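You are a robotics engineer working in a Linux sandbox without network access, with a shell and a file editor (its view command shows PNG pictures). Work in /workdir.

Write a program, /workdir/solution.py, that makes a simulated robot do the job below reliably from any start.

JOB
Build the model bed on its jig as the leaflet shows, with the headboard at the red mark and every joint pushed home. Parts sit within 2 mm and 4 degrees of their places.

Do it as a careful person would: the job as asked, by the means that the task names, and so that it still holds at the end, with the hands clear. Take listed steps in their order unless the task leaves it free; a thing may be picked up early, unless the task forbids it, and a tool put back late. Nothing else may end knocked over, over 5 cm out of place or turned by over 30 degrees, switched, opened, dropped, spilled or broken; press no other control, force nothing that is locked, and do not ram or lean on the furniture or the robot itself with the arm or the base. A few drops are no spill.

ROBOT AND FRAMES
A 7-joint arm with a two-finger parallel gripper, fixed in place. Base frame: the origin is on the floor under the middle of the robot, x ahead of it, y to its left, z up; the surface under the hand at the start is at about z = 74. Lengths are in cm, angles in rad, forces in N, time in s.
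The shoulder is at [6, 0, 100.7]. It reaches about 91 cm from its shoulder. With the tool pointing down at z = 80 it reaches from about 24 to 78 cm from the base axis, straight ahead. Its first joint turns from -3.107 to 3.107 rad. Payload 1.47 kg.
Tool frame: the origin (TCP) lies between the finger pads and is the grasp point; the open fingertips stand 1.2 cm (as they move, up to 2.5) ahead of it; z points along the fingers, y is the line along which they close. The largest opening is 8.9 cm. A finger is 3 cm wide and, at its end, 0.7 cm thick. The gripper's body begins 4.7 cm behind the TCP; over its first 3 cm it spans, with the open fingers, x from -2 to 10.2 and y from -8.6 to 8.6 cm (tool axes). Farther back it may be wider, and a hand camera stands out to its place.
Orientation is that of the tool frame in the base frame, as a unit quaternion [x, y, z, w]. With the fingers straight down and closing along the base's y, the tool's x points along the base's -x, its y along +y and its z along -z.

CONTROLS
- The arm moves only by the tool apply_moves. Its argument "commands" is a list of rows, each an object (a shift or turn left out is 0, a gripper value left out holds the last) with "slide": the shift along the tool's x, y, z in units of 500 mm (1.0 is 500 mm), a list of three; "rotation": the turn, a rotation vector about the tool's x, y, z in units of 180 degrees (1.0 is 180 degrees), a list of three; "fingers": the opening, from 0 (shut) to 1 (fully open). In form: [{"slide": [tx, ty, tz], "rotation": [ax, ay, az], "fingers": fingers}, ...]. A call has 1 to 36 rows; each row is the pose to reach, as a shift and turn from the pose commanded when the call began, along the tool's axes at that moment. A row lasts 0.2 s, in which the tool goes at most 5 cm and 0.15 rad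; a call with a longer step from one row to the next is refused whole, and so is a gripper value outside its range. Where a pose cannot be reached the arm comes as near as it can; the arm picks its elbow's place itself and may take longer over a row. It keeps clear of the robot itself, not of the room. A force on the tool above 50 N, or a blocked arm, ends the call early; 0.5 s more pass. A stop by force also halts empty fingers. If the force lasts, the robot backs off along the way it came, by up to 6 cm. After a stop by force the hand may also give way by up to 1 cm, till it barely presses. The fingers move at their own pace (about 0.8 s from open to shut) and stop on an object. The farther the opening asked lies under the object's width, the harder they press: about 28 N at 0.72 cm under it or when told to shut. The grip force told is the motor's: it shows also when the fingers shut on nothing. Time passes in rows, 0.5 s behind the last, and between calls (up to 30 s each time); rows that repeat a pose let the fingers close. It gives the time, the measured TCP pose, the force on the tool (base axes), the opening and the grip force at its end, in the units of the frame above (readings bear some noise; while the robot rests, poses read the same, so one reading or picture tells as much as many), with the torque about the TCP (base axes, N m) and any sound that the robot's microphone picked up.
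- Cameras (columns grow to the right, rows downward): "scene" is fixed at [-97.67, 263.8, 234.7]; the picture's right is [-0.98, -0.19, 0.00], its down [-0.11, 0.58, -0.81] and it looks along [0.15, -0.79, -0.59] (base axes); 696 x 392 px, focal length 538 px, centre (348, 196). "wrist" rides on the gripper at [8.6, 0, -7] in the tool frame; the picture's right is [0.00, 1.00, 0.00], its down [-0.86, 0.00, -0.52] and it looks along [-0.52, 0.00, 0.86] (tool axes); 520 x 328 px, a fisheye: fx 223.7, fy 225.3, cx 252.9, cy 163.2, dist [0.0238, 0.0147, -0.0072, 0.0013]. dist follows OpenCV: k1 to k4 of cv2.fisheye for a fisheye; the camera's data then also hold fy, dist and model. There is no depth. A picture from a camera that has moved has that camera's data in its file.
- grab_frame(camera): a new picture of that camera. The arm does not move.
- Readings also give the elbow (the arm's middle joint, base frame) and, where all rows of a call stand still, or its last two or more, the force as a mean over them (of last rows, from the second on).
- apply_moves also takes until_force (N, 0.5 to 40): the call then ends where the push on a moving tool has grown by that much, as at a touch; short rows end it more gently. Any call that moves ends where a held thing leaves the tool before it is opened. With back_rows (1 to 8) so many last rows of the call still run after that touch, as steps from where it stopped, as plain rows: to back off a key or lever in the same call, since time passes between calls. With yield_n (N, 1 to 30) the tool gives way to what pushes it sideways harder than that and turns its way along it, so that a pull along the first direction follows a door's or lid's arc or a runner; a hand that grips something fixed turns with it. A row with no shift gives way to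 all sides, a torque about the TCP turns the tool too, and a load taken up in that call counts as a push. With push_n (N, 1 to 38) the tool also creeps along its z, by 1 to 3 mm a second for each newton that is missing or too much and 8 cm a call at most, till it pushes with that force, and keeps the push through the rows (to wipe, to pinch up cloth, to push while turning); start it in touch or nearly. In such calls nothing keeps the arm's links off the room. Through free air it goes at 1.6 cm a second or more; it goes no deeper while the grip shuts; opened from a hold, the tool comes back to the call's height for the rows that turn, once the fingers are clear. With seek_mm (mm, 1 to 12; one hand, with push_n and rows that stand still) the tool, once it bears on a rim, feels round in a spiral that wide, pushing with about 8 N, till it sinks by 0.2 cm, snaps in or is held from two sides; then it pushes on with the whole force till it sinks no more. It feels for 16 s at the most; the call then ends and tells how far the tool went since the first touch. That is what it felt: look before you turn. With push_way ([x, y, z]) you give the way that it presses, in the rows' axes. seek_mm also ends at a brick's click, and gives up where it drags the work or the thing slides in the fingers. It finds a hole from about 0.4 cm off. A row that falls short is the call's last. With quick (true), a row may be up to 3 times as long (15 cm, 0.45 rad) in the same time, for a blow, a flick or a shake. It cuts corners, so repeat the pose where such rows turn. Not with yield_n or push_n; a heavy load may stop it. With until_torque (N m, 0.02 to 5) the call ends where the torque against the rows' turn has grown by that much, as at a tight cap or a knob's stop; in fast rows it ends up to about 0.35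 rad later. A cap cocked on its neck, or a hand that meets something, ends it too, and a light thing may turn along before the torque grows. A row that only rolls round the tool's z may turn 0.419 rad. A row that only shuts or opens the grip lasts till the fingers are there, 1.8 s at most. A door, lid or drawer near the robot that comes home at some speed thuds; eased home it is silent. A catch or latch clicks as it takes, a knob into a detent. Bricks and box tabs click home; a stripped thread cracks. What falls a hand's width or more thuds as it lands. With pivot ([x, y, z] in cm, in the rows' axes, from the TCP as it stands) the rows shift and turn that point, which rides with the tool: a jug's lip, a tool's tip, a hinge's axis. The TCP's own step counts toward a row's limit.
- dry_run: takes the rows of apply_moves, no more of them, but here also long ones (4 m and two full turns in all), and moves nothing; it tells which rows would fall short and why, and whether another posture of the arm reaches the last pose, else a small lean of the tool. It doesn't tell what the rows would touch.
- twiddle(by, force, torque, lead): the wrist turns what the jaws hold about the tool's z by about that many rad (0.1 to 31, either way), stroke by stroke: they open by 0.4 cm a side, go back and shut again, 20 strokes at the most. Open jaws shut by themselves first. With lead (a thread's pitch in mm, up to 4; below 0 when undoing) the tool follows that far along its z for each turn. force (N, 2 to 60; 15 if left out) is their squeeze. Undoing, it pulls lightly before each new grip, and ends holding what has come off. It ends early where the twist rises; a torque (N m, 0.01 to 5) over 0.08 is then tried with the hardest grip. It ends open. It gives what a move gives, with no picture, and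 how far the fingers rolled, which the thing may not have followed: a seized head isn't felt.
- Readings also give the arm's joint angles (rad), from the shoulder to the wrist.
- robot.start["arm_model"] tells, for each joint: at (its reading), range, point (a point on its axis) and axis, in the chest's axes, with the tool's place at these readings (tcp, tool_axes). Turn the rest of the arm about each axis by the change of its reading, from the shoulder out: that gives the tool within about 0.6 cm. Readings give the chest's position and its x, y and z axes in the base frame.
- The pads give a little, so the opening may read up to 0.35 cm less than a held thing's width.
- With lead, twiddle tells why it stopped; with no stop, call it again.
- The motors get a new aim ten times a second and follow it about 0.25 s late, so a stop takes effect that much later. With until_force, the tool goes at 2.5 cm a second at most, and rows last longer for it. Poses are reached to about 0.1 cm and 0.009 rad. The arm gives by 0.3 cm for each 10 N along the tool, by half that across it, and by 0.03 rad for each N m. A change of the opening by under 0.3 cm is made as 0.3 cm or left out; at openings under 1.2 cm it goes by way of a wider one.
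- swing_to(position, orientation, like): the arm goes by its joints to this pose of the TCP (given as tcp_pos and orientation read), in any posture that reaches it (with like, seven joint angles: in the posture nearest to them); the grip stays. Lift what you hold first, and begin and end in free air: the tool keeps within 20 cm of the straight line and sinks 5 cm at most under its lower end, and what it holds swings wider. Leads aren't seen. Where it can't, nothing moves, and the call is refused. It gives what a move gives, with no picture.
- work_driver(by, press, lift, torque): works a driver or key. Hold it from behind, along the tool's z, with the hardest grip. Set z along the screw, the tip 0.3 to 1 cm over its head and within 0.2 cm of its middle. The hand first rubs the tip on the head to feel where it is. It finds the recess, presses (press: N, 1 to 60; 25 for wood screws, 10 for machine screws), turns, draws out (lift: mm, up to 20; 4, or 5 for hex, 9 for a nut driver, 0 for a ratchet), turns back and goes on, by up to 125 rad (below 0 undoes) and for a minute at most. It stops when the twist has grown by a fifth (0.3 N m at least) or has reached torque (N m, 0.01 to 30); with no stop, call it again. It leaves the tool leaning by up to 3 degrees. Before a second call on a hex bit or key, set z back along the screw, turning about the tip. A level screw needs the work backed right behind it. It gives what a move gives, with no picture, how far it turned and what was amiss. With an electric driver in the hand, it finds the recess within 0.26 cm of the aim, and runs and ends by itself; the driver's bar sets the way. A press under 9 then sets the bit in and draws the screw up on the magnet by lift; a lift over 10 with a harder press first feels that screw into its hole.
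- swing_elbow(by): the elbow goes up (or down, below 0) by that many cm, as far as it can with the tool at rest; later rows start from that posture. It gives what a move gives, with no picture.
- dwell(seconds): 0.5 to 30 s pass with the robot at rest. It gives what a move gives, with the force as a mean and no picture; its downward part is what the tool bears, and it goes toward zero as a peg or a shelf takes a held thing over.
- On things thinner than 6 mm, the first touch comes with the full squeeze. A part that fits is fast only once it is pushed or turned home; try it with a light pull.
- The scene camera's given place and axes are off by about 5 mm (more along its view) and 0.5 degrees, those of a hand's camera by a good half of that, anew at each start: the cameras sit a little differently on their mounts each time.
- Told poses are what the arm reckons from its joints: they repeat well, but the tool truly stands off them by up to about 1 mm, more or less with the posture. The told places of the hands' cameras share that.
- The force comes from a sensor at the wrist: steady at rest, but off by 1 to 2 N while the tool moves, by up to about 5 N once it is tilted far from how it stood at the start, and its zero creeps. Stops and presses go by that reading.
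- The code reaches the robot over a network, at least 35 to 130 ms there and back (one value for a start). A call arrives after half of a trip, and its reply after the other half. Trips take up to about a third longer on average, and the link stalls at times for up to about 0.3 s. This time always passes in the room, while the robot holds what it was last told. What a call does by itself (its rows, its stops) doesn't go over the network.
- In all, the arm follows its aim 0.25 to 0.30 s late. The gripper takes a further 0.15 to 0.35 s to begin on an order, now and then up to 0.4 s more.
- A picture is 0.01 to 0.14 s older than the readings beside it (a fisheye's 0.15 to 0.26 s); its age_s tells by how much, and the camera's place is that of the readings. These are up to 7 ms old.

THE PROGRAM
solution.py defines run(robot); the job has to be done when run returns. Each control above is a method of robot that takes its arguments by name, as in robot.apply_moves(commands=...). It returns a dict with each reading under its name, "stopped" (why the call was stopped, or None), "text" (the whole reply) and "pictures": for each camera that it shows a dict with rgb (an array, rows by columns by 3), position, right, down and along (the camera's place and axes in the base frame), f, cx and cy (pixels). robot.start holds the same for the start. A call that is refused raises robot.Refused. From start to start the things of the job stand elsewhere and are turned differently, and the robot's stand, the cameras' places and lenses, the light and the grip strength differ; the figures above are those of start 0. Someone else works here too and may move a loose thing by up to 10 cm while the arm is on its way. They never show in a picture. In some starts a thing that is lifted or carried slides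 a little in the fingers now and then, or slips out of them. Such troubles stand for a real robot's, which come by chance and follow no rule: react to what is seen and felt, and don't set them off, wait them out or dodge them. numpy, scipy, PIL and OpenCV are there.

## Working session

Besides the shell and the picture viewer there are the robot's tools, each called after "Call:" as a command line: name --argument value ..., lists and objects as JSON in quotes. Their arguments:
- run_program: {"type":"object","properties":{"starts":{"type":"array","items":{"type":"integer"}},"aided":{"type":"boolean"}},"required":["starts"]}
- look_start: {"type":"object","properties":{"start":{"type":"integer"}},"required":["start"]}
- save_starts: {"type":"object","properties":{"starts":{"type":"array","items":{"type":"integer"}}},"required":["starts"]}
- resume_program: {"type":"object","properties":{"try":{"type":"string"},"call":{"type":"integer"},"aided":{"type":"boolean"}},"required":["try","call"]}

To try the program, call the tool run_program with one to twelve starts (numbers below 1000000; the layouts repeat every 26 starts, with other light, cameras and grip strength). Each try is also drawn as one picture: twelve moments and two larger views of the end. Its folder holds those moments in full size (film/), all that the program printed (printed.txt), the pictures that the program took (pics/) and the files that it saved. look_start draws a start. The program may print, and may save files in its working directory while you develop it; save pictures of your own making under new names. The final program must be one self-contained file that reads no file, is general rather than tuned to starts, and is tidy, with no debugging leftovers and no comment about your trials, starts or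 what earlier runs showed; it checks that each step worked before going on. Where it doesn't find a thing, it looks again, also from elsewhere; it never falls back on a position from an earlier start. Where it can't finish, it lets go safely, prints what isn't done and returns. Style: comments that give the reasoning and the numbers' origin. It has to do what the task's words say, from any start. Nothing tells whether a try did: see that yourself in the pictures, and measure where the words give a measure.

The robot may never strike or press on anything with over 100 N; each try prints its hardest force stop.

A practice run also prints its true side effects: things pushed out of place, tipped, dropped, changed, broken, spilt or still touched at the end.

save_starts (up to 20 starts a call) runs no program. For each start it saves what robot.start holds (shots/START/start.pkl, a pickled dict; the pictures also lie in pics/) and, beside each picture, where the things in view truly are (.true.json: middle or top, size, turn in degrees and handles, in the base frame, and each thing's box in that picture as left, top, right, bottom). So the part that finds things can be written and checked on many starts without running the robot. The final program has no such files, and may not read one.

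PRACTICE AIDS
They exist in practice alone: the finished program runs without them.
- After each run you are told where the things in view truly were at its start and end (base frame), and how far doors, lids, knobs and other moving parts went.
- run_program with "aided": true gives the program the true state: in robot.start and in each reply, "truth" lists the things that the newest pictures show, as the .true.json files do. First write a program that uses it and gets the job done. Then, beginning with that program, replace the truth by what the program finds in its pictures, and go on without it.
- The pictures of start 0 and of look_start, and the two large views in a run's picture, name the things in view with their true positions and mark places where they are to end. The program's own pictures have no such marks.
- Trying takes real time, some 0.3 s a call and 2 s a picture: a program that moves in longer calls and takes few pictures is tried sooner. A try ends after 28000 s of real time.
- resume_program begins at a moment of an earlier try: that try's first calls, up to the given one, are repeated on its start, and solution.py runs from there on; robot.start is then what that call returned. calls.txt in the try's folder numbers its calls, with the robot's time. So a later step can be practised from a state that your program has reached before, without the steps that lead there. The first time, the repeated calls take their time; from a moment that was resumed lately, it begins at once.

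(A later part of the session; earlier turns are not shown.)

```bash
cd /workdir && cat dev/src/37_space.py dev/src/40_arm.py dev/src/45_room.py
```

```text
# ----------------------------------------------------------------------------------------------
# Finding a fallen part that leans on others: its long edges are located in space first
# ----------------------------------------------------------------------------------------------

class Sketch:
    """The straight edges in a view that no known thing accounts for. They are found in the view
    redrawn as by a pinhole camera that looks straight down, where straight lines stay straight."""

    FOCAL, HALF = 220, 330      # pixels; as sharp as the fisheye, and 56 degrees to each side

    def __init__(self, view, scene):
        self.eye = view.pose[:3, 3]
        pixels = view.pixels(self.eye + self.rays(np.indices((2 * self.HALF,) * 2).T))
        known = np.uint8(~view.shows(pixels))
        known[self.index(self.cells(np.vstack([sightings(view, thing, scene)[0] for thing in scene])))] = 1
        known = cv2.dilate(known, np.ones((5, 5)))
        # Red tells the woods' faces apart, blue tells cherry from the bench.
        image = np.uint8(70 * np.log(view.colours(pixels) / 8 + 1))
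        found = [cv2.createLineSegmentDetector().detect(image[..., channel].copy())[0] for channel in (0, 2)]
        ends = np.vstack([np.zeros((0, 2, 2))] + [some.reshape(-1, 2, 2) for some in found if some is not None])
        fresh = known[self.index(np.linspace(ends[:, 0], ends[:, 1], 12))].mean(0) < 0.7
        ends = ends[fresh & (np.linalg.norm(ends[:, 1] - ends[:, 0], axis=1) > 16)]
        self.ends = self.rays(ends)
        self.lines = cv2.polylines(np.zeros_like(known), list(np.int32(np.round(ends))), False, 1, 2)

    def rays(self, cells):
        return np.insert((cells - self.HALF) / self.FOCAL, 2, -1, axis=-1)

    def cells(self, points):
        sight = points - self.eye
        return self.HALF + self.FOCAL * sight[..., :2] / np.maximum(-sight[..., 2:], 0.1)

    def index(self, cells):
        return tuple(np.moveaxis(np.round(cells).astype(int).clip(0, 2 * self.HALF - 1), -1, 0)[::-1])


def long_edges(views, scene, room, longest, count):
    """The longest unexplained edges above the free bench that most views agree on, each as a
    frame at its middle with x along it. Any two edges from two views define one."""
    sketches, lines = [Sketch(view, scene) for view in views], []
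    for one, two in itertools.permutations(sketches, 2):
        if np.linalg.norm(one.eye - two.eye) > 30:
            continue
        planes = np.cross(two.ends[:, 0], two.ends[:, 1])
        depths = (planes @ (two.eye - one.eye))[:, None, None] / (np.einsum("mk,nek->mne", planes, one.ends) + 1e-9)
        ends = (one.eye + depths[..., None] * one.ends).reshape(-1, 2, 3)
        lines.append(ends[(np.abs(ends[..., 2] - room.bench - 9.7) < 10).all(1)])
    lines = np.vstack(lines)
    middles, lengths = lines.mean(1), np.linalg.norm(lines[:, 1] - lines[:, 0], axis=1)
    samples = np.linspace(lines[:, 0], lines[:, 1], 12)
    agreeing = sum(sketch.lines[sketch.index(sketch.cells(samples))].mean(0) for sketch in sketches)
    scores = (agreeing - 2.2) * np.sqrt(lengths) * (lengths < longest + 0.5) * (middles[:, 2] > room.bench + 0.4)
    # An edge that runs along the surface of something is that of a shadow.
    for thing in scene:
        scores *= thing.distance(samples[::5]).mean(0) > 0.4
    scores *= room.read(cv2.dilate(room.clutter, np.ones((21, 21))), middles) <= room.bench
    for _ in range(count):
        if not (scores > 0).any():
            return
        best = scores.argmax()
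        along = unit(lines[best, 1] - lines[best, 0])
        yield frame(Rotation.align_vectors([along], [(1, 0, 0)])[0].as_matrix(), middles[best])
        scores[np.linalg.norm(np.cross(lines - middles[best], along), axis=2).max(1) < 0.6] = 0


ANY_WAY = (0.4, 0.4, 0.4, 0.1, 0.1, 0.1)    # the give of a part that may lean


def flips(thing):
    """The thing turned over and end for end: its block stays, its pockets change sides."""
    shape = thing.shape
    for attitude in shape.attitudes[1:]:
        if (shape.extent(attitude) == shape.size).all():
            yield Thing(thing.kind, thing.pose @ shift(*shape.centre) @ attitude)


def along_edge(views, kind, edge, scene):
    """The best pose of a part that has this long edge: first its roll round it, then its place along it."""
    shape = SHAPES[kind]

    def worth(thing):
        return merit(views, thing, scene + [thing])

    blocks = {tuple(shape.extent(attitude)): attitude for attitude in shape.attitudes
              if shape.extent(attitude)[0] > shape.size.max() / 2}
    guesses = []
    for attitude, roll in itertools.product(blocks.values(), np.arange(16) * np.pi / 8):
        guesses.append(Thing(kind, edge @ turn(x=roll) @ shift(0, *shape.extent(attitude)[1:] / 2) @ attitude))
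        fit(views, [Body(guesses[-1:], (0.01, 0.1, 0.1, 0.3, 0.02, 0.02), edge)], guesses[-1:], (5, 3, 2))
    slides = [shift(*(by * edge[:3, 0])) for by in np.arange(-shape.size.max() / 2, shape.size.max() / 2, 0.7)]
    guesses = [max((Thing(kind, slide @ guess.pose) for slide in slides), key=worth)
               for guess in sorted(guesses, key=worth)[-2:]]
    guesses += [flip for guess in guesses for flip in flips(guess)]
    for guess in guesses:
        refine(views, guess, scene + [guess], ANY_WAY)
    return max(guesses, key=worth)


def search_space(views, wanted, scene, room, bare):
    """Find the wanted kinds of part however they lie, as long as they rest on something."""
    guesses, found = [], []
    heights = cv2.dilate(room.heights(scene), np.ones((5, 5)))
    for edge in long_edges(views, scene, room, max(SHAPES[kind].size.max() for kind in wanted), 12):
        if any(guess.distance(edge[:3, 3]) < 0.5 for _, guess in guesses):
            continue
        around = [thing for thing in scene if thing.distance(edge[:3, 3]) < 25]
        for kind in sorted(set(wanted)):
            near = nearest_views(views, Thing(kind, edge), 6)
            guess = along_edge(near, kind, edge, around)
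            points = carry(guess.pose, guess.shape.points)
            met, expected = (count.sum() for count in evidence(near, guess, around + [guess]))
            log("   edge", edge[:3, 3], kind, guess.centre, f"{met / (expected + 1):.2f}", evs(near, guess, around + [guess]), right_wood(near, guess, around, bare), [t.kind for t in around if overlap(guess, t)], f"{room.headroom(heights, points):.2f}")  #D
            # With all six freedoms, a wrong guess can meet up to six in ten of its edges.
            if (met > 0.62 * expected and borne_out(near, guess, around + [guess])
                    and points[:, 2].min() > room.bench - 0.4 and room.headroom(heights, points) < 0.4
                    and right_wood(near, guess, around, bare) and not any(overlap(guess, other) for other in around)):
                guesses.append((met - 0.3 * expected, guess))
    for _, guess in sorted(guesses, key=lambda guess: -guess[0]):
        if (sum(thing.kind == guess.kind for thing in found) < wanted.count(guess.kind)
                and not any(overlap(guess, other) for other in found)):
            found.append(guess)
    return found


# ----------------------------------------------------------------------------------------------
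# The arm
# ----------------------------------------------------------------------------------------------

class Trouble(Exception):
    """A step did not go as planned."""


class Kinematics:
    """The arm model of robot.start, for choosing grips and postures that the arm can reach."""

    def __init__(self, start):
        model = start["arm_model"]
        chest = frame(np.array(start["chest axes"], float).T, start["chest position"])
        self.rest, self.range = np.array(model["at"]), np.array(model["range"])
        self.axes = unit(np.array(model["axis"]) @ chest[:3, :3].T)
        self.points = carry(chest, model["point"])
        axes = Rotation.from_matrix(np.array(model["tool_axes"]).T).as_matrix()
        self.tool = chest @ frame(axes, model["tcp"])
        self.shoulder = self.points[1]
        self.length = np.linalg.norm(np.diff(self.points[1::2], axis=0), axis=1).sum()
        self.wrist = carry(inverse(self.tool), self.points[5])

    def forward(self, joints):
        turns = Rotation.from_rotvec(self.axes * (joints - self.rest)[:, None]).as_matrix()
        pose, axes, points = np.eye(4), [], []
        for rot, axis, point in zip(turns, self.axes, self.points):
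            axes.append(pose[:3, :3] @ axis)
            points.append(carry(pose, point))
            pose = pose @ frame(rot, point - rot @ point)
        return pose @ self.tool, np.array(axes), np.array(points)

    def bearing(self, position):
        return np.arctan2(position[..., 1] - self.shoulder[1], position[..., 0] - self.shoulder[0])

    def spare(self, pose):
        """How much farther the arm could stretch. The wrist joint lies on a circle round the tool's z."""
        x, y, z = np.einsum("...ij,...i->j...", pose[..., :3, :3], self.shoulder - pose[..., :3, 3])
        return self.length - np.hypot(np.hypot(x, y) - np.hypot(*self.wrist[:2]), z - self.wrist[2])

    def swivel(self, pose):
        """The tool's yaw, counted from the direction away from the shoulder. Joint 7 is at
        about minus this, so it must never pass through half a turn."""
        return wrap(np.arctan2(pose[..., 0, 1], -pose[..., 1, 1]) - self.bearing(pose[..., :3, 3]))

    def solve(self, pose, joints=None):
        """Joint angles for a tool pose, in the plain elbow-up posture unless others are given
        to start from; None if there are none."""
        if joints is None:
            joints = [self.bearing(pose[:3, 3]), 0.5, 0, 1.6, 0, 1.0, -self.swivel(pose)]
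        joints = np.array(joints, float)
        for _ in range(40):
            now, axes, points = self.forward(joints)
            # 30 cm of shift weigh as much as 1 rad of turn.
            error = np.r_[(pose[:3, 3] - now[:3, 3]) / 30, twist(pose @ inverse(now))[3:]]
            if np.abs(error).max() < 5e-4:
                return joints
            jacobian = np.vstack([np.cross(axes, now[:3, 3] - points).T / 30, axes.T])
            step = jacobian.T @ np.linalg.solve(jacobian @ jacobian.T + 1e-3 * np.eye(6), error)
            step *= min(1, 0.4 / np.abs(step).max())
            joints = np.clip(joints + step, self.range[:, 0] + 0.05, self.range[:, 1] - 0.05)
        return None


class Arm:
    """Moves the tool along straight lines and keeps the newest readings."""

    def __init__(self, robot):
        self.robot = robot
        self.kinematics = Kinematics(robot.start)
        self.read(robot.start)
        self.aim = self.pose.copy()

    def read(self, reply):
        self.reply = reply
        self.pose = frame(Rotation.from_quat(reply["orientation"]).as_matrix(), reply["tcp_pos"])
        self.force = np.array(reply["contact_force"], float)
        self.opening = reply["grip_width"]
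        self.joints = np.array(reply["joint angles"], float)

    def call(self, control, **arguments):
        try:
            self.read(getattr(self.robot, control)(**arguments))
        except self.robot.Refused as refusal:
            raise Trouble(f"the robot refused a move: {refusal}") from refusal

    def follow(self, poses, opening=None, **options):
        """One row for each pose. Returns None, or why the arm stopped on the way."""
        poses = list(poses)
        while poses:
            rows, sent, origin = [], [self.aim], inverse(self.aim)
            while poses and len(rows) < 36:
                step = twist(origin @ poses[0])
                if rows and (np.linalg.norm(step[3:]) > 2.8 or np.linalg.norm(step[:3]) > 140):
                    break
                rows.append({"slide": (step[:3] / 50).tolist(), "rotation": (step[3:] / np.pi).tolist()})
                if opening is not None:
                    rows[-1]["fingers"] = float(np.clip(opening / FULL_OPENING, 0, 1))
                sent.append(poses.pop(0))
            self.call("apply_moves", commands=rows, **options)
            why = self.reply["stopped"] or ("out of reach" if "out of reach" in self.reply["text"] else None)
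            if why:
                self.aim = self.halted(sent)
                return why
            self.aim = sent[-1]
        return None

    def halted(self, sent):
        """After a stop, the pose commanded lies on the rows' line, as far along as the tool got."""
        points = np.array([pose[:3, 3] for pose in sent])
        way = unit(points[-1] - points[0])
        aim = shift(*(way * (way @ (self.pose[:3, 3] - points[0])))) @ sent[0]
        error = twist(inverse(aim) @ self.pose)
        return aim if np.abs(error[:3]).max() < 0.3 and np.abs(error[3:]).max() < 0.02 else self.pose.copy()

    def settle(self):
        """In free air the tool scatters evenly round the pose commanded, which tells where that is."""
        self.aim = self.aim @ untwist(0.5 * twist(inverse(self.aim) @ self.pose))

    def line(self, start, goal, step=4.0):
        """Poses from start to goal, within the limits of a row (5 cm, 0.15 rad). The yaw goes
        the way round that joint 7 allows."""
        kin = self.kinematics
        yaws = [kin.swivel(p) + kin.bearing(p[:3, 3]) for p in (start, goal)]
        tilts = [turn(z=-yaw) @ frame(p[:3, :3]) for yaw, p in zip(yaws, (start, goal))]
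        tilt = twist(inverse(tilts[0]) @ tilts[1])[3:]
        way = goal[:3, 3] - start[:3, 3]
        angle = abs(yaws[1] - yaws[0]) + np.linalg.norm(tilt)
        count = int(np.ceil(max(np.linalg.norm(way) / step, angle / 0.14, 1e-6)))
        return [shift(*(start[:3, 3] + k * way)) @ turn(z=yaws[0] + k * (yaws[1] - yaws[0]))
                @ tilts[0] @ turn(*(k * tilt)) for k in np.arange(1, count + 1) / count]

    def move(self, *goals, step=4.0, rest=0, **options):
        """Go through the goals and stay there for so many rows; returns like follow."""
        poses = [self.aim]
        for goal in goals:
            poses += self.line(poses[-1], goal, step)
        return self.follow(poses[1:] + poses[-1:] * rest, **options)

    def wiggle(self):
        """Under a light push straight down, go once round a circle of 1.2 mm: that eases a part
        down a lead-in, and strains one that is already home by 5 N at most."""
        circle = [shift(0.12 * np.cos(a), 0.12 * np.sin(a)) @ self.aim for a in np.arange(13) * np.pi / 6]
        self.follow([self.aim] * 3 + circle + [self.aim] * 2, push_n=8, push_way=(-self.aim[2, :3]).tolist())
        self.aim = self.pose.copy()

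    def feel_round(self):
        """Under a light push straight down, spiral out by up to 4 mm till what is held sinks."""
        self.call("apply_moves", commands=[{}] * 3, push_n=8, seek_mm=4, push_way=(-self.aim[2, :3]).tolist())
        self.aim = self.pose.copy()

    def twisting(self, poses):
        """How far from its plain posture the arm would come out of these rows. It takes the least
        joint motion for each row, as solve does; near a straight wrist that can twist it up."""
        joints, plain = self.joints, self.kinematics.solve(poses[-1])
        for pose in poses:
            joints = self.kinematics.solve(pose, joints)
            if joints is None:
                return np.inf
        return 0 if plain is None else np.abs(joints - plain).max()

    def swing(self, goal):
        """Go by the joints, into the plain posture."""
        joints = self.kinematics.solve(goal)
        if joints is None:
            raise Trouble("a pose is out of reach")
        self.call("swing_to", position=goal[:3, 3].tolist(), like=joints.tolist(),
                  orientation=Rotation.from_matrix(goal[:3, :3]).as_quat().tolist())
        self.aim = self.pose.copy()


# ----------------------------------------------------------------------------------------------
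# Keeping clear of the room
# ----------------------------------------------------------------------------------------------

@functools.lru_cache(None)
def hand_points(opening, margin):
    """The outside of the hand in the tool frame, thickened by the margin, as points too close for
    a post's prong to pass between. The body is as given, 0.3 cm larger: links (which close in
    with the fingers), housing, camera and flange."""
    # A finger counts as a wedge, from its 0.7 cm end to its hinge 6 cm up and 3.2 cm out.
    x, share, up = lattice((-1.5 - margin, 0, 0), (1.5 + margin, 1, 6.8), 0.4).T
    y = opening / 2 - margin + share * (0.7 + 0.42 * up + 2 * margin)
    fingers = [np.c_[x, side * y, tip_reach(opening) - up] for side in (-1, 1)]
    links = max(5.8, 4.5 + opening / 2)
    body = [((-2.3, -links, -7.7), (2.3, links, -4.4)), ((-4.1, -5.8, -15), (4.1, 5.8, -7.7)),
            ((2.3, -4, -13), (10.7, 4, -4.4)), ((-4.5, -4.5, -20), (4.5, 4.5, -15))]
    # The wrist joint, 4.5 cm thick each way, lies 7.6 cm to any side of the tool's z.
    wrist = [(12 * np.cos(a), 12 * np.sin(a), z) for a in np.arange(0, 6.28, 0.1) for z in (-20, -25, -30)]
    return np.vstack(fingers + [lattice(np.subtract(low, margin), np.add(high, margin), 0.7) for low, high in body] + [wrist])


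class Room:
    """The height of everything on the bench, as a map."""

    CELL = 0.1

    def __init__(self, plan, jig, parts):
        """Starts from what a plan at bench height shows besides the jig and the parts."""
        self.low, self.bench = plan.low, np.float32(plan.height)
        for thing in [jig] + parts:
            plan.erase(thing)
        redness, yellowness, lightness = np.moveaxis(cv2.blur(plan.tint, (3, 3)), -1, 0)
        x = plan.low[0] + plan.CELL * np.arange(plan.seen.shape[1])
        heights = np.zeros(plan.seen.shape, np.float32)
        # Wares such as trays count as 4 cm high (the tray is 3.5). What is dark in front of the parts is the floor.
        wares = (plan.red > 0.15) | ((lightness < -1) & (x > jig.centre[0] - 15))
        for patch in self._patches(wares & (cv2.erode(plan.unexplained, np.ones((7, 7))) > 0), 15, 1):
            heights[patch] = 4
        # Leaflets stand at the back, leaning away at 60 degrees; paper is 0.12 bluer than the bench.
        for patch in self._patches((redness + yellowness < -0.085) & (lightness > -0.15) & (x > jig.centre[0] + 8), 3, 25):
            front = np.where(patch.any(1), x[patch.argmax(1)], x[-1]).astype(np.float32)
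            rise = 1 + 1.9 * (x - cv2.erode(front[:, None], np.ones((21, 1))))
            heights = np.maximum(heights, rise.clip(max=35) * np.maximum.accumulate(patch, axis=1))
        scale = plan.CELL / self.CELL
        heights = cv2.dilate(heights.astype(np.float32), np.ones((3, 3)))
        self.clutter = self.bench + cv2.resize(heights, None, fx=scale, fy=scale, interpolation=cv2.INTER_NEAREST)
        # Between the places where the kit was laid out there is surely bench.
        self.used = self._fill(np.zeros(self.clutter.shape, np.uint8), np.vstack([t.corners() for t in parts]), 1) > 0

    def _fill(self, chart, points, value):
        cells = np.round((points[:, :2] - self.low) / self.CELL).astype(np.int32)
        return cv2.fillConvexPoly(chart, cv2.convexHull(cells), value)

    @staticmethod
    def _patches(mask, speck, gap):
        """The mask as convex patches of 10 square cm or more, specks dropped and gaps bridged (cells)."""
        mask = cv2.morphologyEx(mask.astype(np.uint8), cv2.MORPH_OPEN, np.ones((speck, speck)))
        count, labels = cv2.connectedComponents(cv2.dilate(mask, np.ones((gap, gap))))
        for label in range(1, count):
            cells = np.argwhere((labels == label) & (mask > 0))[:, ::-1].astype(np.int32)
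            if len(cells) * Plan.CELL ** 2 > 10:
                yield cv2.fillConvexPoly(np.zeros_like(mask), cv2.convexHull(cells), 1) > 0

    def heights(self, things):
        heights = self.clutter.copy()
        blocks = [carry(thing.pose, corners(*cell)) for thing in things for cell in thing.shape.cells]
        for block in sorted(blocks, key=lambda block: block[:, 2].max()):
            self._fill(heights, block, block[:, 2].max())
        return np.maximum(heights, self.clutter)

    def read(self, chart, points):
        index = np.round((points[:, :2] - self.low) / self.CELL).astype(int)
        index = np.clip(index, 0, np.array(chart.shape[::-1]) - 1)
        return chart[index[:, 1], index[:, 0]]

    def headroom(self, heights, points):
        """How far the lowest of the points is above whatever is under it."""
        return (points[:, 2] - self.read(heights, points)).min()
```

```bash
cd /workdir && cat dev/src/50_plan.py; sed -n 1,200p dev/src/60_build.py
```

```text
# ----------------------------------------------------------------------------------------------
# Choosing grips and paths
# ----------------------------------------------------------------------------------------------

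# part: the part's pose, turned by one of its symmetries; hold: the tool's pose in that frame;
# goal: the lay-by to take the part to, or None for its seat
Grip = collections.namedtuple("Grip", "cost part hold width opening goal")
LOOK_HEIGHT = 7.0       # from this far above its grip, the camera has a part's ends in view
WIDEST = 6.0            # leaves the fingers 1.4 cm a side
STOP_COST = 2.2         # a stop at a lay-by is about as bad as seating a part with a lean of 0.4 rad


@functools.lru_cache(None)
def grip_table(kind):
    """The grips tried on a part, as arrays in its frame: cost, tool pose and width. Leaning the
    tool between the faces, or gripping off centre, brings far places within reach; leaning one
    way to take and the other way to put down turns a part over."""
    shape, rows = SHAPES[kind], []
    for axes in QUARTER_TURNS:
        block = frame(axes, shape.centre)       # x along the pads, y across them, z up
        length, width, height = shape.extent(inverse(block))
        if width > WIDEST:
            continue
        spots = [x for x in np.arange(-9, 10) * 1.5 if x == 0 or abs(x) < length / 2 - 0.9]
        depths = {min(d, height - 0.2) for d in ((3.2, 2.2) if length < 4 else (2.0, 1.5, 1.1, 0.65))}
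        # A slide along the pads shows only on an edge that runs across the top of the part.
        edges = carry(inverse(block), shape.points[np.abs(shape.tangents @ axes[:, 0]) < 0.5])
        marks = edges[edges[:, 2] > height / 2 - 0.01, 0]
        pads = np.stack(np.meshgrid(np.arange(-1.35, 1.5, 0.3), (0.05 - width / 2, width / 2 - 0.05),
                                    tip_reach(width) - np.arange(0.15, 3, 0.3)), -1)
        for lean in np.arange(-6, 8) * 0.15:
            tool = tool_pose((0, 0, 0), 0, lean) @ shift(z=-tip_reach(width))
            for along, depth in itertools.product(spots, depths):
                # The pads' lowest corner goes to the depth, and the middle of their hold on the spot.
                hold = block @ shift(along + 0.9 * np.sin(lean), 0, height / 2 - depth + 1.5 * abs(np.sin(lean))) @ tool
                area = shape.solid(carry(hold, pads)).sum((1, 2)).min() * 0.3 ** 2
                # The picture ends 9.4 cm from an upright tool.
                blind = not ((marks > along - 1) & (marks < along + 9.4 + 8 * lean)).any()
                if area > 0.3:
                    cost = (along / 5) ** 2 + (max(depths) - depth) / 2 + 1.5 * blind + 0.2 / area
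                    rows.append((cost, hold, width))
    return [np.array(column) for column in zip(*rows)]


def turns_needed(shape, pose):
    """How many quarter turns between the fingers it takes to bring a part upright."""
    if max((pose @ symmetry)[2, 2] for symmetry in shape.symmetries) > 0.7:
        return 0
    up = np.abs(pose[2, :3]).argmax()
    return 1 if up < 2 and shape.size[1 - up] <= WIDEST else 2


def way_out(thing, tool):
    """The way up from a grip that keeps to the plane of the pads, and how far along it the
    fingertips are 1 cm clear of the part."""
    way = unit((0, 0, 1) - tool[2, 1] * tool[:3, 1])
    tips = carry(tool, [(-1.5, 0, tip_reach(0)), (1.5, 0, tip_reach(0))])
    return way, (thing.corners() @ way).max() + 1 - (tips @ way).min()


class Planner:
    def __init__(self, arm, room, jig):
        self.arm, self.kinematics, self.room, self.jig = arm, arm.kinematics, room, jig

    def outward(self, pose, by):
        bearing = self.kinematics.bearing(pose[:3, 3])
        return shift(by * np.cos(bearing), by * np.sin(bearing)) @ pose

    def strain(self, tools, rise):
        """The cost of tool poses that are come at from so far above. Upright is best: the push
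        then runs along the fingers. So are a wrist near its middle and an arm not quite stretched."""
        spare = np.minimum(self.kinematics.spare(tools), self.kinematics.spare(shift(z=rise) @ tools))
        tilt, swivel = np.arccos(-tools[..., 2, 2].clip(-1, 1)), np.abs(self.kinematics.swivel(tools))
        cost = 4 * tilt ** 2 + 0.03 * swivel ** 4 + 0.2 * np.maximum(0, 2.5 - spare) ** 2
        return np.where((spare < 0.3) | (tilt > 1.1) | (swivel > 2.6), np.inf, cost)

    def clear(self, heights, tool, opening, margin=0.15):
        return self.room.headroom(heights, carry(tool, hand_points(round(opening, 1), margin))) > 0.05

    def reachable(self, heights, tool):
        """Whether the arm gets there with its forearm, 5 cm thick each way, clear as well. The
        wrist (joint 6) may straighten only where the distance asks for it."""
        joints = self.kinematics.solve(tool)
        if joints is None or joints[5] < (0.2 if self.kinematics.spare(tool) > 12 else -0.4):
            return False
        elbow, wrist = self.kinematics.forward(joints)[2][[3, 5]]
        forearm = np.linspace(elbow, wrist, 8)[:, None] + lattice((-5, -5, -5), (5, 5, 5), 1)
        return self.room.headroom(heights, forearm.reshape(-1, 3)) > 0

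    def grips(self, thing, heights, goals, rise=2, care=1):
        """For each goal that allows one, the easiest grip that takes the thing there. The strain
        at the goal counts care times."""
        costs, holds, widths = grip_table(thing.kind)
        costs = costs + self.strain(thing.pose @ holds, LOOK_HEIGHT)
        costs, holds, widths = (column[costs < np.inf] for column in (costs, holds, widths))
        tools = thing.pose @ holds
        for failed, symmetry in itertools.product(thing.failed_holds, thing.shape.symmetries):
            costs += 2 * (np.abs(holds - symmetry @ failed)[:, :3, 3].max(1) < 1.2)

        @functools.lru_cache(None)
        def play(k):
            """The most that the fingers can open beyond the part, or 0 if the hand has no room."""
            most = 0
            for spare in (0.5, 0.9, 1.6):
                hand = carry(tools[k], hand_points(round(widths[k] + spare, 1), 0))
                if not self.clear(heights, tools[k], widths[k] + spare) or thing.distance(hand).min() < 0.2:
                    break
                most = spare
            return most if most and self.reachable(heights, tools[k]) else 0

        for goal in goals:
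            ends = np.array([goal @ symmetry @ holds for symmetry in thing.shape.symmetries])
            totals, best = costs + care * self.strain(ends, rise), None
            for s, k in np.argwhere(totals < np.inf)[totals[totals < np.inf].argsort()]:
                if best and best.cost <= totals[s, k]:
                    break
                if not (play(k) and self.clear(heights, ends[s, k], widths[k] + 0.6)):
                    continue
                cost = totals[s, k] + 0.15 / play(k) ** 2
                if (not best or cost < best.cost) and self.reachable(heights, ends[s, k]):
                    symmetry = thing.shape.symmetries[s]
                    best = Grip(cost, thing.pose @ inverse(symmetry), symmetry @ holds[k],
                                widths[k], widths[k] + play(k), goal)
            if best:
                yield best

    def lay_bys(self, shape, heights, most_turns):
        """Free places near the jig to put a part down, those farthest from everything first."""
        free = (heights <= self.room.bench) & self.room.used
        space = cv2.distanceTransform(free.astype(np.uint8), cv2.DIST_L2, 3) * self.room.CELL
        spots = np.array([(x, y, 0) for x in range(-26, 9, 2) for y in range(-28, 29, 2)]) + self.jig.centre
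        places = []
        for attitude, yaw in itertools.product(shape.attitudes, (0, np.pi / 4)):
            if turns_needed(shape, attitude) == most_turns:
                extent = shape.extent(attitude)
                pose = turn(z=yaw) @ attitude
                outline = carry(turn(z=yaw), lattice(-extent / 2 * (1, 1, 0), extent / 2 * (1, 1, 0), 1.5))
                room = self.room.read(space, (spots[:, None] + outline).reshape(-1, 3)).reshape(len(spots), -1).min(1)
                while room.max() > 1.5:
                    x, y, _ = spots[room.argmax()]
                    places.append((room.max(), shift(x, y, self.room.bench + extent[2] / 2) @ pose))
                    room[np.hypot(*(spots[:, :2] - (x, y)).T) < 10] = 0
        return [pose for _, pose in sorted(places, key=lambda place: -place[0])]

    def first_grip(self, thing, heights, step, most_stops=3):
        """The first grip of the easiest way to the step's seat, with the cost of the whole way.
        A part that is far off, or lies the wrong way up, is put down and taken again on the way."""
        best = next(self.grips(thing, heights, [self.jig.pose @ step.seat], step.entry + 2, care=2), None)
        best = best and best._replace(goal=None)
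        for stops in range(1, most_stops + 1):
            if best and best.cost < STOP_COST * stops:
                break
            ways = []
            # The last of three stops is upright and the one before on end; the first only brings it near.
            for grip in self.grips(thing, heights, self.lay_bys(thing.shape, heights, stops - 1)[:32]):
                onward = self.first_grip(Thing(thing.kind, grip.goal), heights, step, stops - 1)
                if onward:
                    ways.append(grip._replace(cost=STOP_COST + grip.cost / 4 + onward.cost))
                if len(ways) == 8 // stops:
                    break
            best = min(ways + [best] * bool(best), key=lambda way: way.cost, default=None)
        return best

    def drag(self, thing, heights):
        """For a part that is out of reach or too close to something: the tool pose that presses
        on it with a corner of the shut fingers, and the way to slide it. None if there is none."""
        shape, up = thing.shape, np.abs(thing.pose[2, :3]).argmax()
        top = thing.centre + thing.pose[:3, up] * np.sign(thing.pose[2, up]) * shape.size[up] / 2
        length = shape.size.max() * (up != shape.size.argmax())
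        presses = [shift(*(top + along * length * thing.lengthwise))
                   @ tool_pose((0, 0, 0), self.kinematics.bearing(top) + yaw, lean) @ shift(1.5, 0, -tip_reach(0))
                   for lean in (0.45, 0.75, 1.05) for along in (0, -0.2, 0.2, -0.4, 0.4) for yaw in (0, -0.6, 0.6, -1.2, 1.2)]
        presses = [tool for tool in presses if self.strain(tool, 2) < np.inf]
        core = carry(thing.pose, lattice(shape.low + 0.15, shape.high - 0.15, 0.5))
        ways = []
        for angle, distance in itertools.product(np.arange(16) * np.pi / 8, (1.5, 3, 5, 8, 12)):
            way = distance * np.array([np.cos(angle), np.sin(angle), 0])
            shifts = [shift(*(share * way)) for share in np.linspace(0, 1, int(distance * 2))]
            on_bench = self.room.read(self.room.used, thing.centre[None] + way) or way @ (self.jig.centre - thing.centre) > 0
            if not (on_bench and all(self.room.headroom(heights, carry(step, core)) > -0.2 for step in shifts)):
                continue
            press = next((tool for tool in presses if self.strain(shifts[-1] @ tool, 2) < np.inf
                          and all(self.clear(heights, step @ tool, 0) for step in shifts[::2] + shifts[-1:])), None)
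            if press is None or not self.reachable(heights, press):
                continue
            there = Thing(thing.kind, shifts[-1] @ thing.pose)
            grip = next(self.grips(there, heights, [there.pose]), None)
            # A part that is taller than it is long in that direction may tip. If no one drag
            # frees it, the one that brings it nearest is made.
            tipping = shape.size[up] / np.ptp(thing.corners() @ unit(way))
            ways.append(((grip.cost if grip else np.linalg.norm(there.centre - self.kinematics.shoulder))
                         + distance / 4 + 3 * tipping, press, way))
        return min(ways, key=lambda way: way[0])[1:] if ways else None

    def within_reach(self, pose):
        for _ in range(60):
            if self.kinematics.spare(pose) > 0.3:
                break
            pose = self.outward(pose, -0.5)
        return pose

    def vantage(self, tool, things):
        """The tool pose, drawn in till it can be reached with the open hand well clear of everything."""
        heights = cv2.dilate(self.room.heights(things), np.ones((41, 41)))
        tool = self.within_reach(tool)
        while self.room.headroom(heights, carry(tool, hand_points(FULL_OPENING, 0))) < 2:
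            tool = self.within_reach(shift(z=1) @ self.outward(tool, -0.7))
        return tool

    def path(self, goal, things, body, least):
        """Poses that take the body (points in the tool frame) up, across and down to the goal. The
        way across keeps 2 cm from all things and from the least height, but runs no higher than
        it has to: a part that slips then has only a short way to fall."""
        heights = np.maximum(cv2.dilate(self.room.heights(things), np.ones((31, 31))), least)
        start = self.arm.aim
        straight = [start] + self.arm.line(start, goal, 3)
        bow = np.sin(np.linspace(0, np.pi, len(straight)))

        def lifted(pose, level):
            return self.within_reach(shift(z=level - pose[2, 3]) @ pose)

        ways = []
        for pull in (0, 8, 16):     # a bow towards the robot leads round what stands at the back
            across = [self.outward(pose, -pull * share) for pose, share in zip(straight, bow)]
            levels = np.full(len(across), min(start[2, 3], goal[2, 3]))
            levels[[0, -1]] = start[2, 3], goal[2, 3]
            # The arm cuts corners by about one row, so a pose needs the room of its neighbours too.
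            steps = np.abs(np.subtract.outer(*[np.arange(len(across))] * 2))
            for _ in range(40):
                smooth = (levels - 3 * np.maximum(steps - 1, 0)).max(1)
                poses = [lifted(pose, level) for pose, level in zip(across, smooth)]
                short = np.array([2 - self.room.headroom(heights, carry(pose, body)) for pose in poses])
                if short.max() < 0.01:
                    ways.append((smooth.max() + pull / 2, poses))
                    break
                levels = np.where(short > 0, smooth + np.minimum(short, 2), levels)
        if not ways:
            raise Trouble("no free path")
        poses = min(ways, key=lambda way: way[0])[1]
        return poses[:1] + poses + poses[-1:] + [goal]
# ----------------------------------------------------------------------------------------------
# Building
# ----------------------------------------------------------------------------------------------

# Camera places 28 cm over the bench, with the hand's yaw and lean: three overlapping rows over
# all that the arm can reach, then two views with the hand turned, which show up the mount's error.
SURVEY = [(40, -30, -0.4, 0.25), (40, -8, 0, 0.2), (40, 14, 0, 0.2), (38, 36, 0.2, 0.25), (36, 58, 0.5, 0.25),
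          (54, 60, 0.4, 0.5), (53, 42, 0.2, 0.4), (54, 24, 0, 0.35), (54, 2, 0, 0.35), (54, -22, -0.2, 0.4),
          (62, -42, -0.4, 0.55), (71, -24, -0.2, 0.5), (71, -4, 0, 0.5), (70, 16, 0, 0.5), (67, 38, 0.2, 0.55),
          (54, 26, 1.7, 0), (54, 2, -1.4, 0)]
BENCH_HEIGHT = 74.0
HOME = 0.14         # a seated part reads up to 0.07 cm high, one caught in a lead-in 0.17 cm and more
TOLERANCE = 0.2     # the job's 2 mm ...
MOST_TURN = 0.07    # ... and 4 degrees
ATTEMPTS = 12       # for one step


def slid(change):
    """Whether a change of a part's pose in the fingers is more than a picture can be off."""
    return np.linalg.norm(change[:3]) > 0.3 or np.linalg.norm(change[3:]) > 0.035


class Builder:
    def __init__(self, robot):
        self.robot, self.arm = robot, Arm(robot)
        self.camera = Camera(robot.start["pictures"]["wrist"], self.arm.pose)
        self.jig = self.surveyed = self.room = self.planner = None
        self.loose, self.built = [], {}     # the parts on the bench, and those seated by step
        self.held = self.hold = None        # the part in the fingers, and the tool's pose in its frame
        self.width = 0                      # of the part between the fingers
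        self.lost_at = None                 # where a part was last seen that has to be looked for
        self.reseated = collections.Counter()

    @property
    def assembly(self):
        return [self.jig, *self.built.values()]

    @property
    def scene(self):
        return self.assembly + self.loose

    def others(self, thing):
        return [other for other in self.scene if other is not thing]

    def around(self, thing, reach=15):
        return [thing] + [other for other in self.others(thing) if other.distance(thing.centre) < reach]

    def missing(self):
        known = collections.Counter(thing.kind for thing in self.scene)
        return list((collections.Counter(step.kind for step in STEPS) - known).elements())

    # ---- Looking ----

    def look(self):
        # A picture is up to 0.26 s old; the rest at the end of each move covers that.
        picture = self.robot.grab_frame(camera="wrist")["pictures"]["wrist"]
        return View(self.camera, picture["rgb"], self.arm.pose, self.arm.opening)

    def camera_at(self, x, y, z, yaw, lean):
        tool = tool_pose((0, 0, 0), yaw, lean)
        return shift(*((x, y, z) - carry(tool, self.camera.mount[:3, 3]))) @ tool

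    def survey(self):
        """Find the jig, the parts and whatever else is in the way. If something is missed, the
        round is made again from a few centimetres aside."""
        arm, views = self.arm, []
        arm.move(shift(z=max(0, BENCH_HEIGHT + 28 - arm.pose[2, 3])) @ arm.aim, opening=FULL_OPENING)
        arm.swing(tool_pose((44, np.clip(arm.pose[1, 3], -15, 15), BENCH_HEIGHT + 30), 0, 0.2))
        for aside in (0, -7, 7):
            for x, y, yaw, lean in SURVEY:
                arm.move(self.camera_at(x - abs(aside) / 2, y + aside, BENCH_HEIGHT + 28, yaw, lean), step=4.8, rest=1)
                views.append(self.look())
            dump("survey", views)  #D
            self.jig = find_jig(views, BENCH_HEIGHT)
            if self.jig is None:
                continue
            fit(views, [Body([self.jig], (1, 1, 0.5, 0.001, 0.001, 0.1))], [self.jig],
                (12, 10, 8, 6, 5, 4, 3, 3, 2), calibrate=True)
            bench = self.jig.pose[2, 3]
            self.loose = search(views, Plan(views, *BENCH_AREA, bench + 0.9), bench,
                                [step.kind for step in STEPS], [self.jig])
            log("survey", len(self.loose))  #D
            if len(self.loose) == len(STEPS):
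                break
        if self.jig is None or not self.loose or not borne_out(views, self.jig, self.scene):
            raise Trouble("the jig and the kit were not found")
        fit(views, [Body([thing], (1, 1, 0.5, 0.003, 0.003, 0.1)) for thing in self.scene], self.scene,
            (6, 5, 4, 3, 3, 2, 2, 2, 2), calibrate=True)
        for thing in self.loose:
            self.tell_side(nearest_views(views, thing, 6), thing)
        self.surveyed = self.jig.pose
        self.room = Room(Plan(views, *BENCH_AREA, self.jig.pose[2, 3]), self.jig, self.loose)
        self.planner = Planner(arm, self.room, self.jig)
        log("survey", twist(self.jig.pose), self.camera.mount[:3, 3])  #D

    def tell_side(self, views, thing):
        """Turn a part over or end for end if its pockets show that way. Says whether it did."""
        shape, rest = thing.shape, self.around(thing)[1:]
        before, gains = merit(views, thing, rest + [thing]), []
        for axes in QUARTER_TURNS:
            flip = frame(axes, shape.centre) @ shift(*-shape.centre)
            if (shape.extent(flip) == shape.size).all() and not any(np.allclose(flip, same) for same in shape.symmetries):
                turned = Thing(thing.kind, thing.pose @ flip)
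                # Turning over is the less likely, so it takes clear evidence.
                doubt = 1 if turned.pose[2, 2] > thing.pose[2, 2] - 1 else 12
                gains.append((merit(views, turned, rest + [turned]) - before - doubt, turned.pose))
        gain, pose = max(gains, key=lambda option: option[0], default=(0, None))
        if gains and gain > -6: log(f"  side {thing.kind} {gain:.1f}")  #D
        if gain > 0:
            thing.pose = pose
        return gain > 0

    def look_from(self, spot, height):
        """A view from so high over the spot, or from as near to that as the arm can go: it cannot
        fold up closer than 34 cm to its shoulder, and leans the hand out for far spots."""
        kinematics = self.arm.kinematics
        bearing, radius = kinematics.bearing(spot), max(34, np.linalg.norm(spot - kinematics.shoulder[:2]))
        x, y = kinematics.shoulder[:2] + radius * np.array([np.cos(bearing), np.sin(bearing)])
        tool = self.camera_at(x, y, self.room.bench + height, bearing / 2, 0.3 if radius < 56 else 0.5)
        self.travel(self.planner.vantage(tool, self.scene), FULL_OPENING)
        view = self.look()
        snap(view, self.scene)  #D
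        return view

    def look_round(self, place):
        # The camera sees farther back than ahead, so the ring lies a little beyond the place.
        return [self.look_from(place[:2] + aside, 24) for aside in ((-1, -9), (9, -6), (9, 6), (-1, 9), (-6, 0))]

    def find_again(self):
        """Look round the place where a part went missing, then farther and farther from it,
        till all parts are accounted for."""
        place = self.lost_at
        views = self.look_round(place)
        spots = sorted((np.array(spot[:2]) for spot in SURVEY), key=lambda spot: np.linalg.norm(spot - place[:2]))
        for more in ([], spots[:6], spots[6:]):
            views += [self.look_from(spot, 28) for spot in sorted(more, key=self.arm.kinematics.bearing)]
            self.take_stock(views)
            log(" find again", place, self.missing())  #D
            if not self.missing():
                break
        self.lost_at = None

    def take_stock(self, views):
        """Bring what is believed of all parts into line with the views."""
        self.find_work(views, self.jig.centre)
        self.forget_moved(views)
        self.find_missing(views)
        # A fallen part may hide seated ones, so they are judged only now.
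        if self.forget_unseated(views):
            self.find_missing(views)

    def forget_moved(self, views):
        for thing in list(self.loose):
            near, around = nearest_views(views, thing, 4), self.around(thing)
            if evidence(near, thing, around)[1].sum() > 150 and not borne_out(near, thing, around):
                before = thing.pose
                refine(near, thing, around, LYING)
                if not borne_out(near, thing, around):
                    thing.pose = before
                    if gone(near, thing, around) or thing.distance(views[0].pose[:3, 3]) < 28:
                        log("  FORGET", thing.kind, thing.centre, evs(near, thing, around))  #D
                        self.loose.remove(thing)

    def find_missing(self, views):
        """First among the parts that lie flat, on the bench or the jig or in a pocket; then in space."""
        for floor in self.room.bench + np.array([0, SHAPES["jig"].size[2], POCKET_FLOOR]):
            if not self.missing():
                return
            plan = Plan(views, *BENCH_AREA, floor + 0.7)
            for thing in search(views, plan, floor, self.missing(), self.scene, any_way=True):
                # With one end on a neighbour, a part can still pass for flat.
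                near, rest, leaning = nearest_views(views, thing, 6), self.scene, Thing(thing.kind, thing.pose)
                refine(near, leaning, rest + [leaning], ANY_WAY)
                leans = merit(near, leaning, rest + [leaning]) > 1.15 * merit(near, thing, rest + [thing])
                self.loose.append(leaning if leans else thing)
                log("  FOUND flat", thing.kind, floor, leans, self.loose[-1].centre, self.loose[-1].pose[2, :3])  #D
        if self.missing():
            count = len(self.loose)  #D
            self.loose += search_space(views, self.missing(), self.scene, self.room, plan.bare)
            for thing in self.loose[count:]: log("  FOUND in space", thing.kind, thing.centre, thing.pose[2, :3])  #D

    def forget_unseated(self, views):
        """A seated part that has been disturbed counts as loose again. Says whether there was one.
        One that has been built on is held in place; and from afar, 2 mm cannot be told."""
        before = len(self.built)
        for step, thing in reversed(list(self.built.items())):
            near = [view for view in nearest_views(views, thing, 5) if thing.distance(view.pose[:3, 3]) < 28]
            if (self.built_on(step) or len(near) < 3 or self.reseated[step] == 3
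                    or evidence(near, thing, self.scene)[1].sum() < 100):
                continue
            self.find_work(near, thing.centre)
            seen, right = self.measure(near, thing)
            if not right:
                log("  UNSEATED", step.name)  #D
                self.reseated[step] += 1
                del self.built[step]
                self.loose += [seen] * bool(seen)
        return len(self.built) < before

    def built_on(self, step):
```

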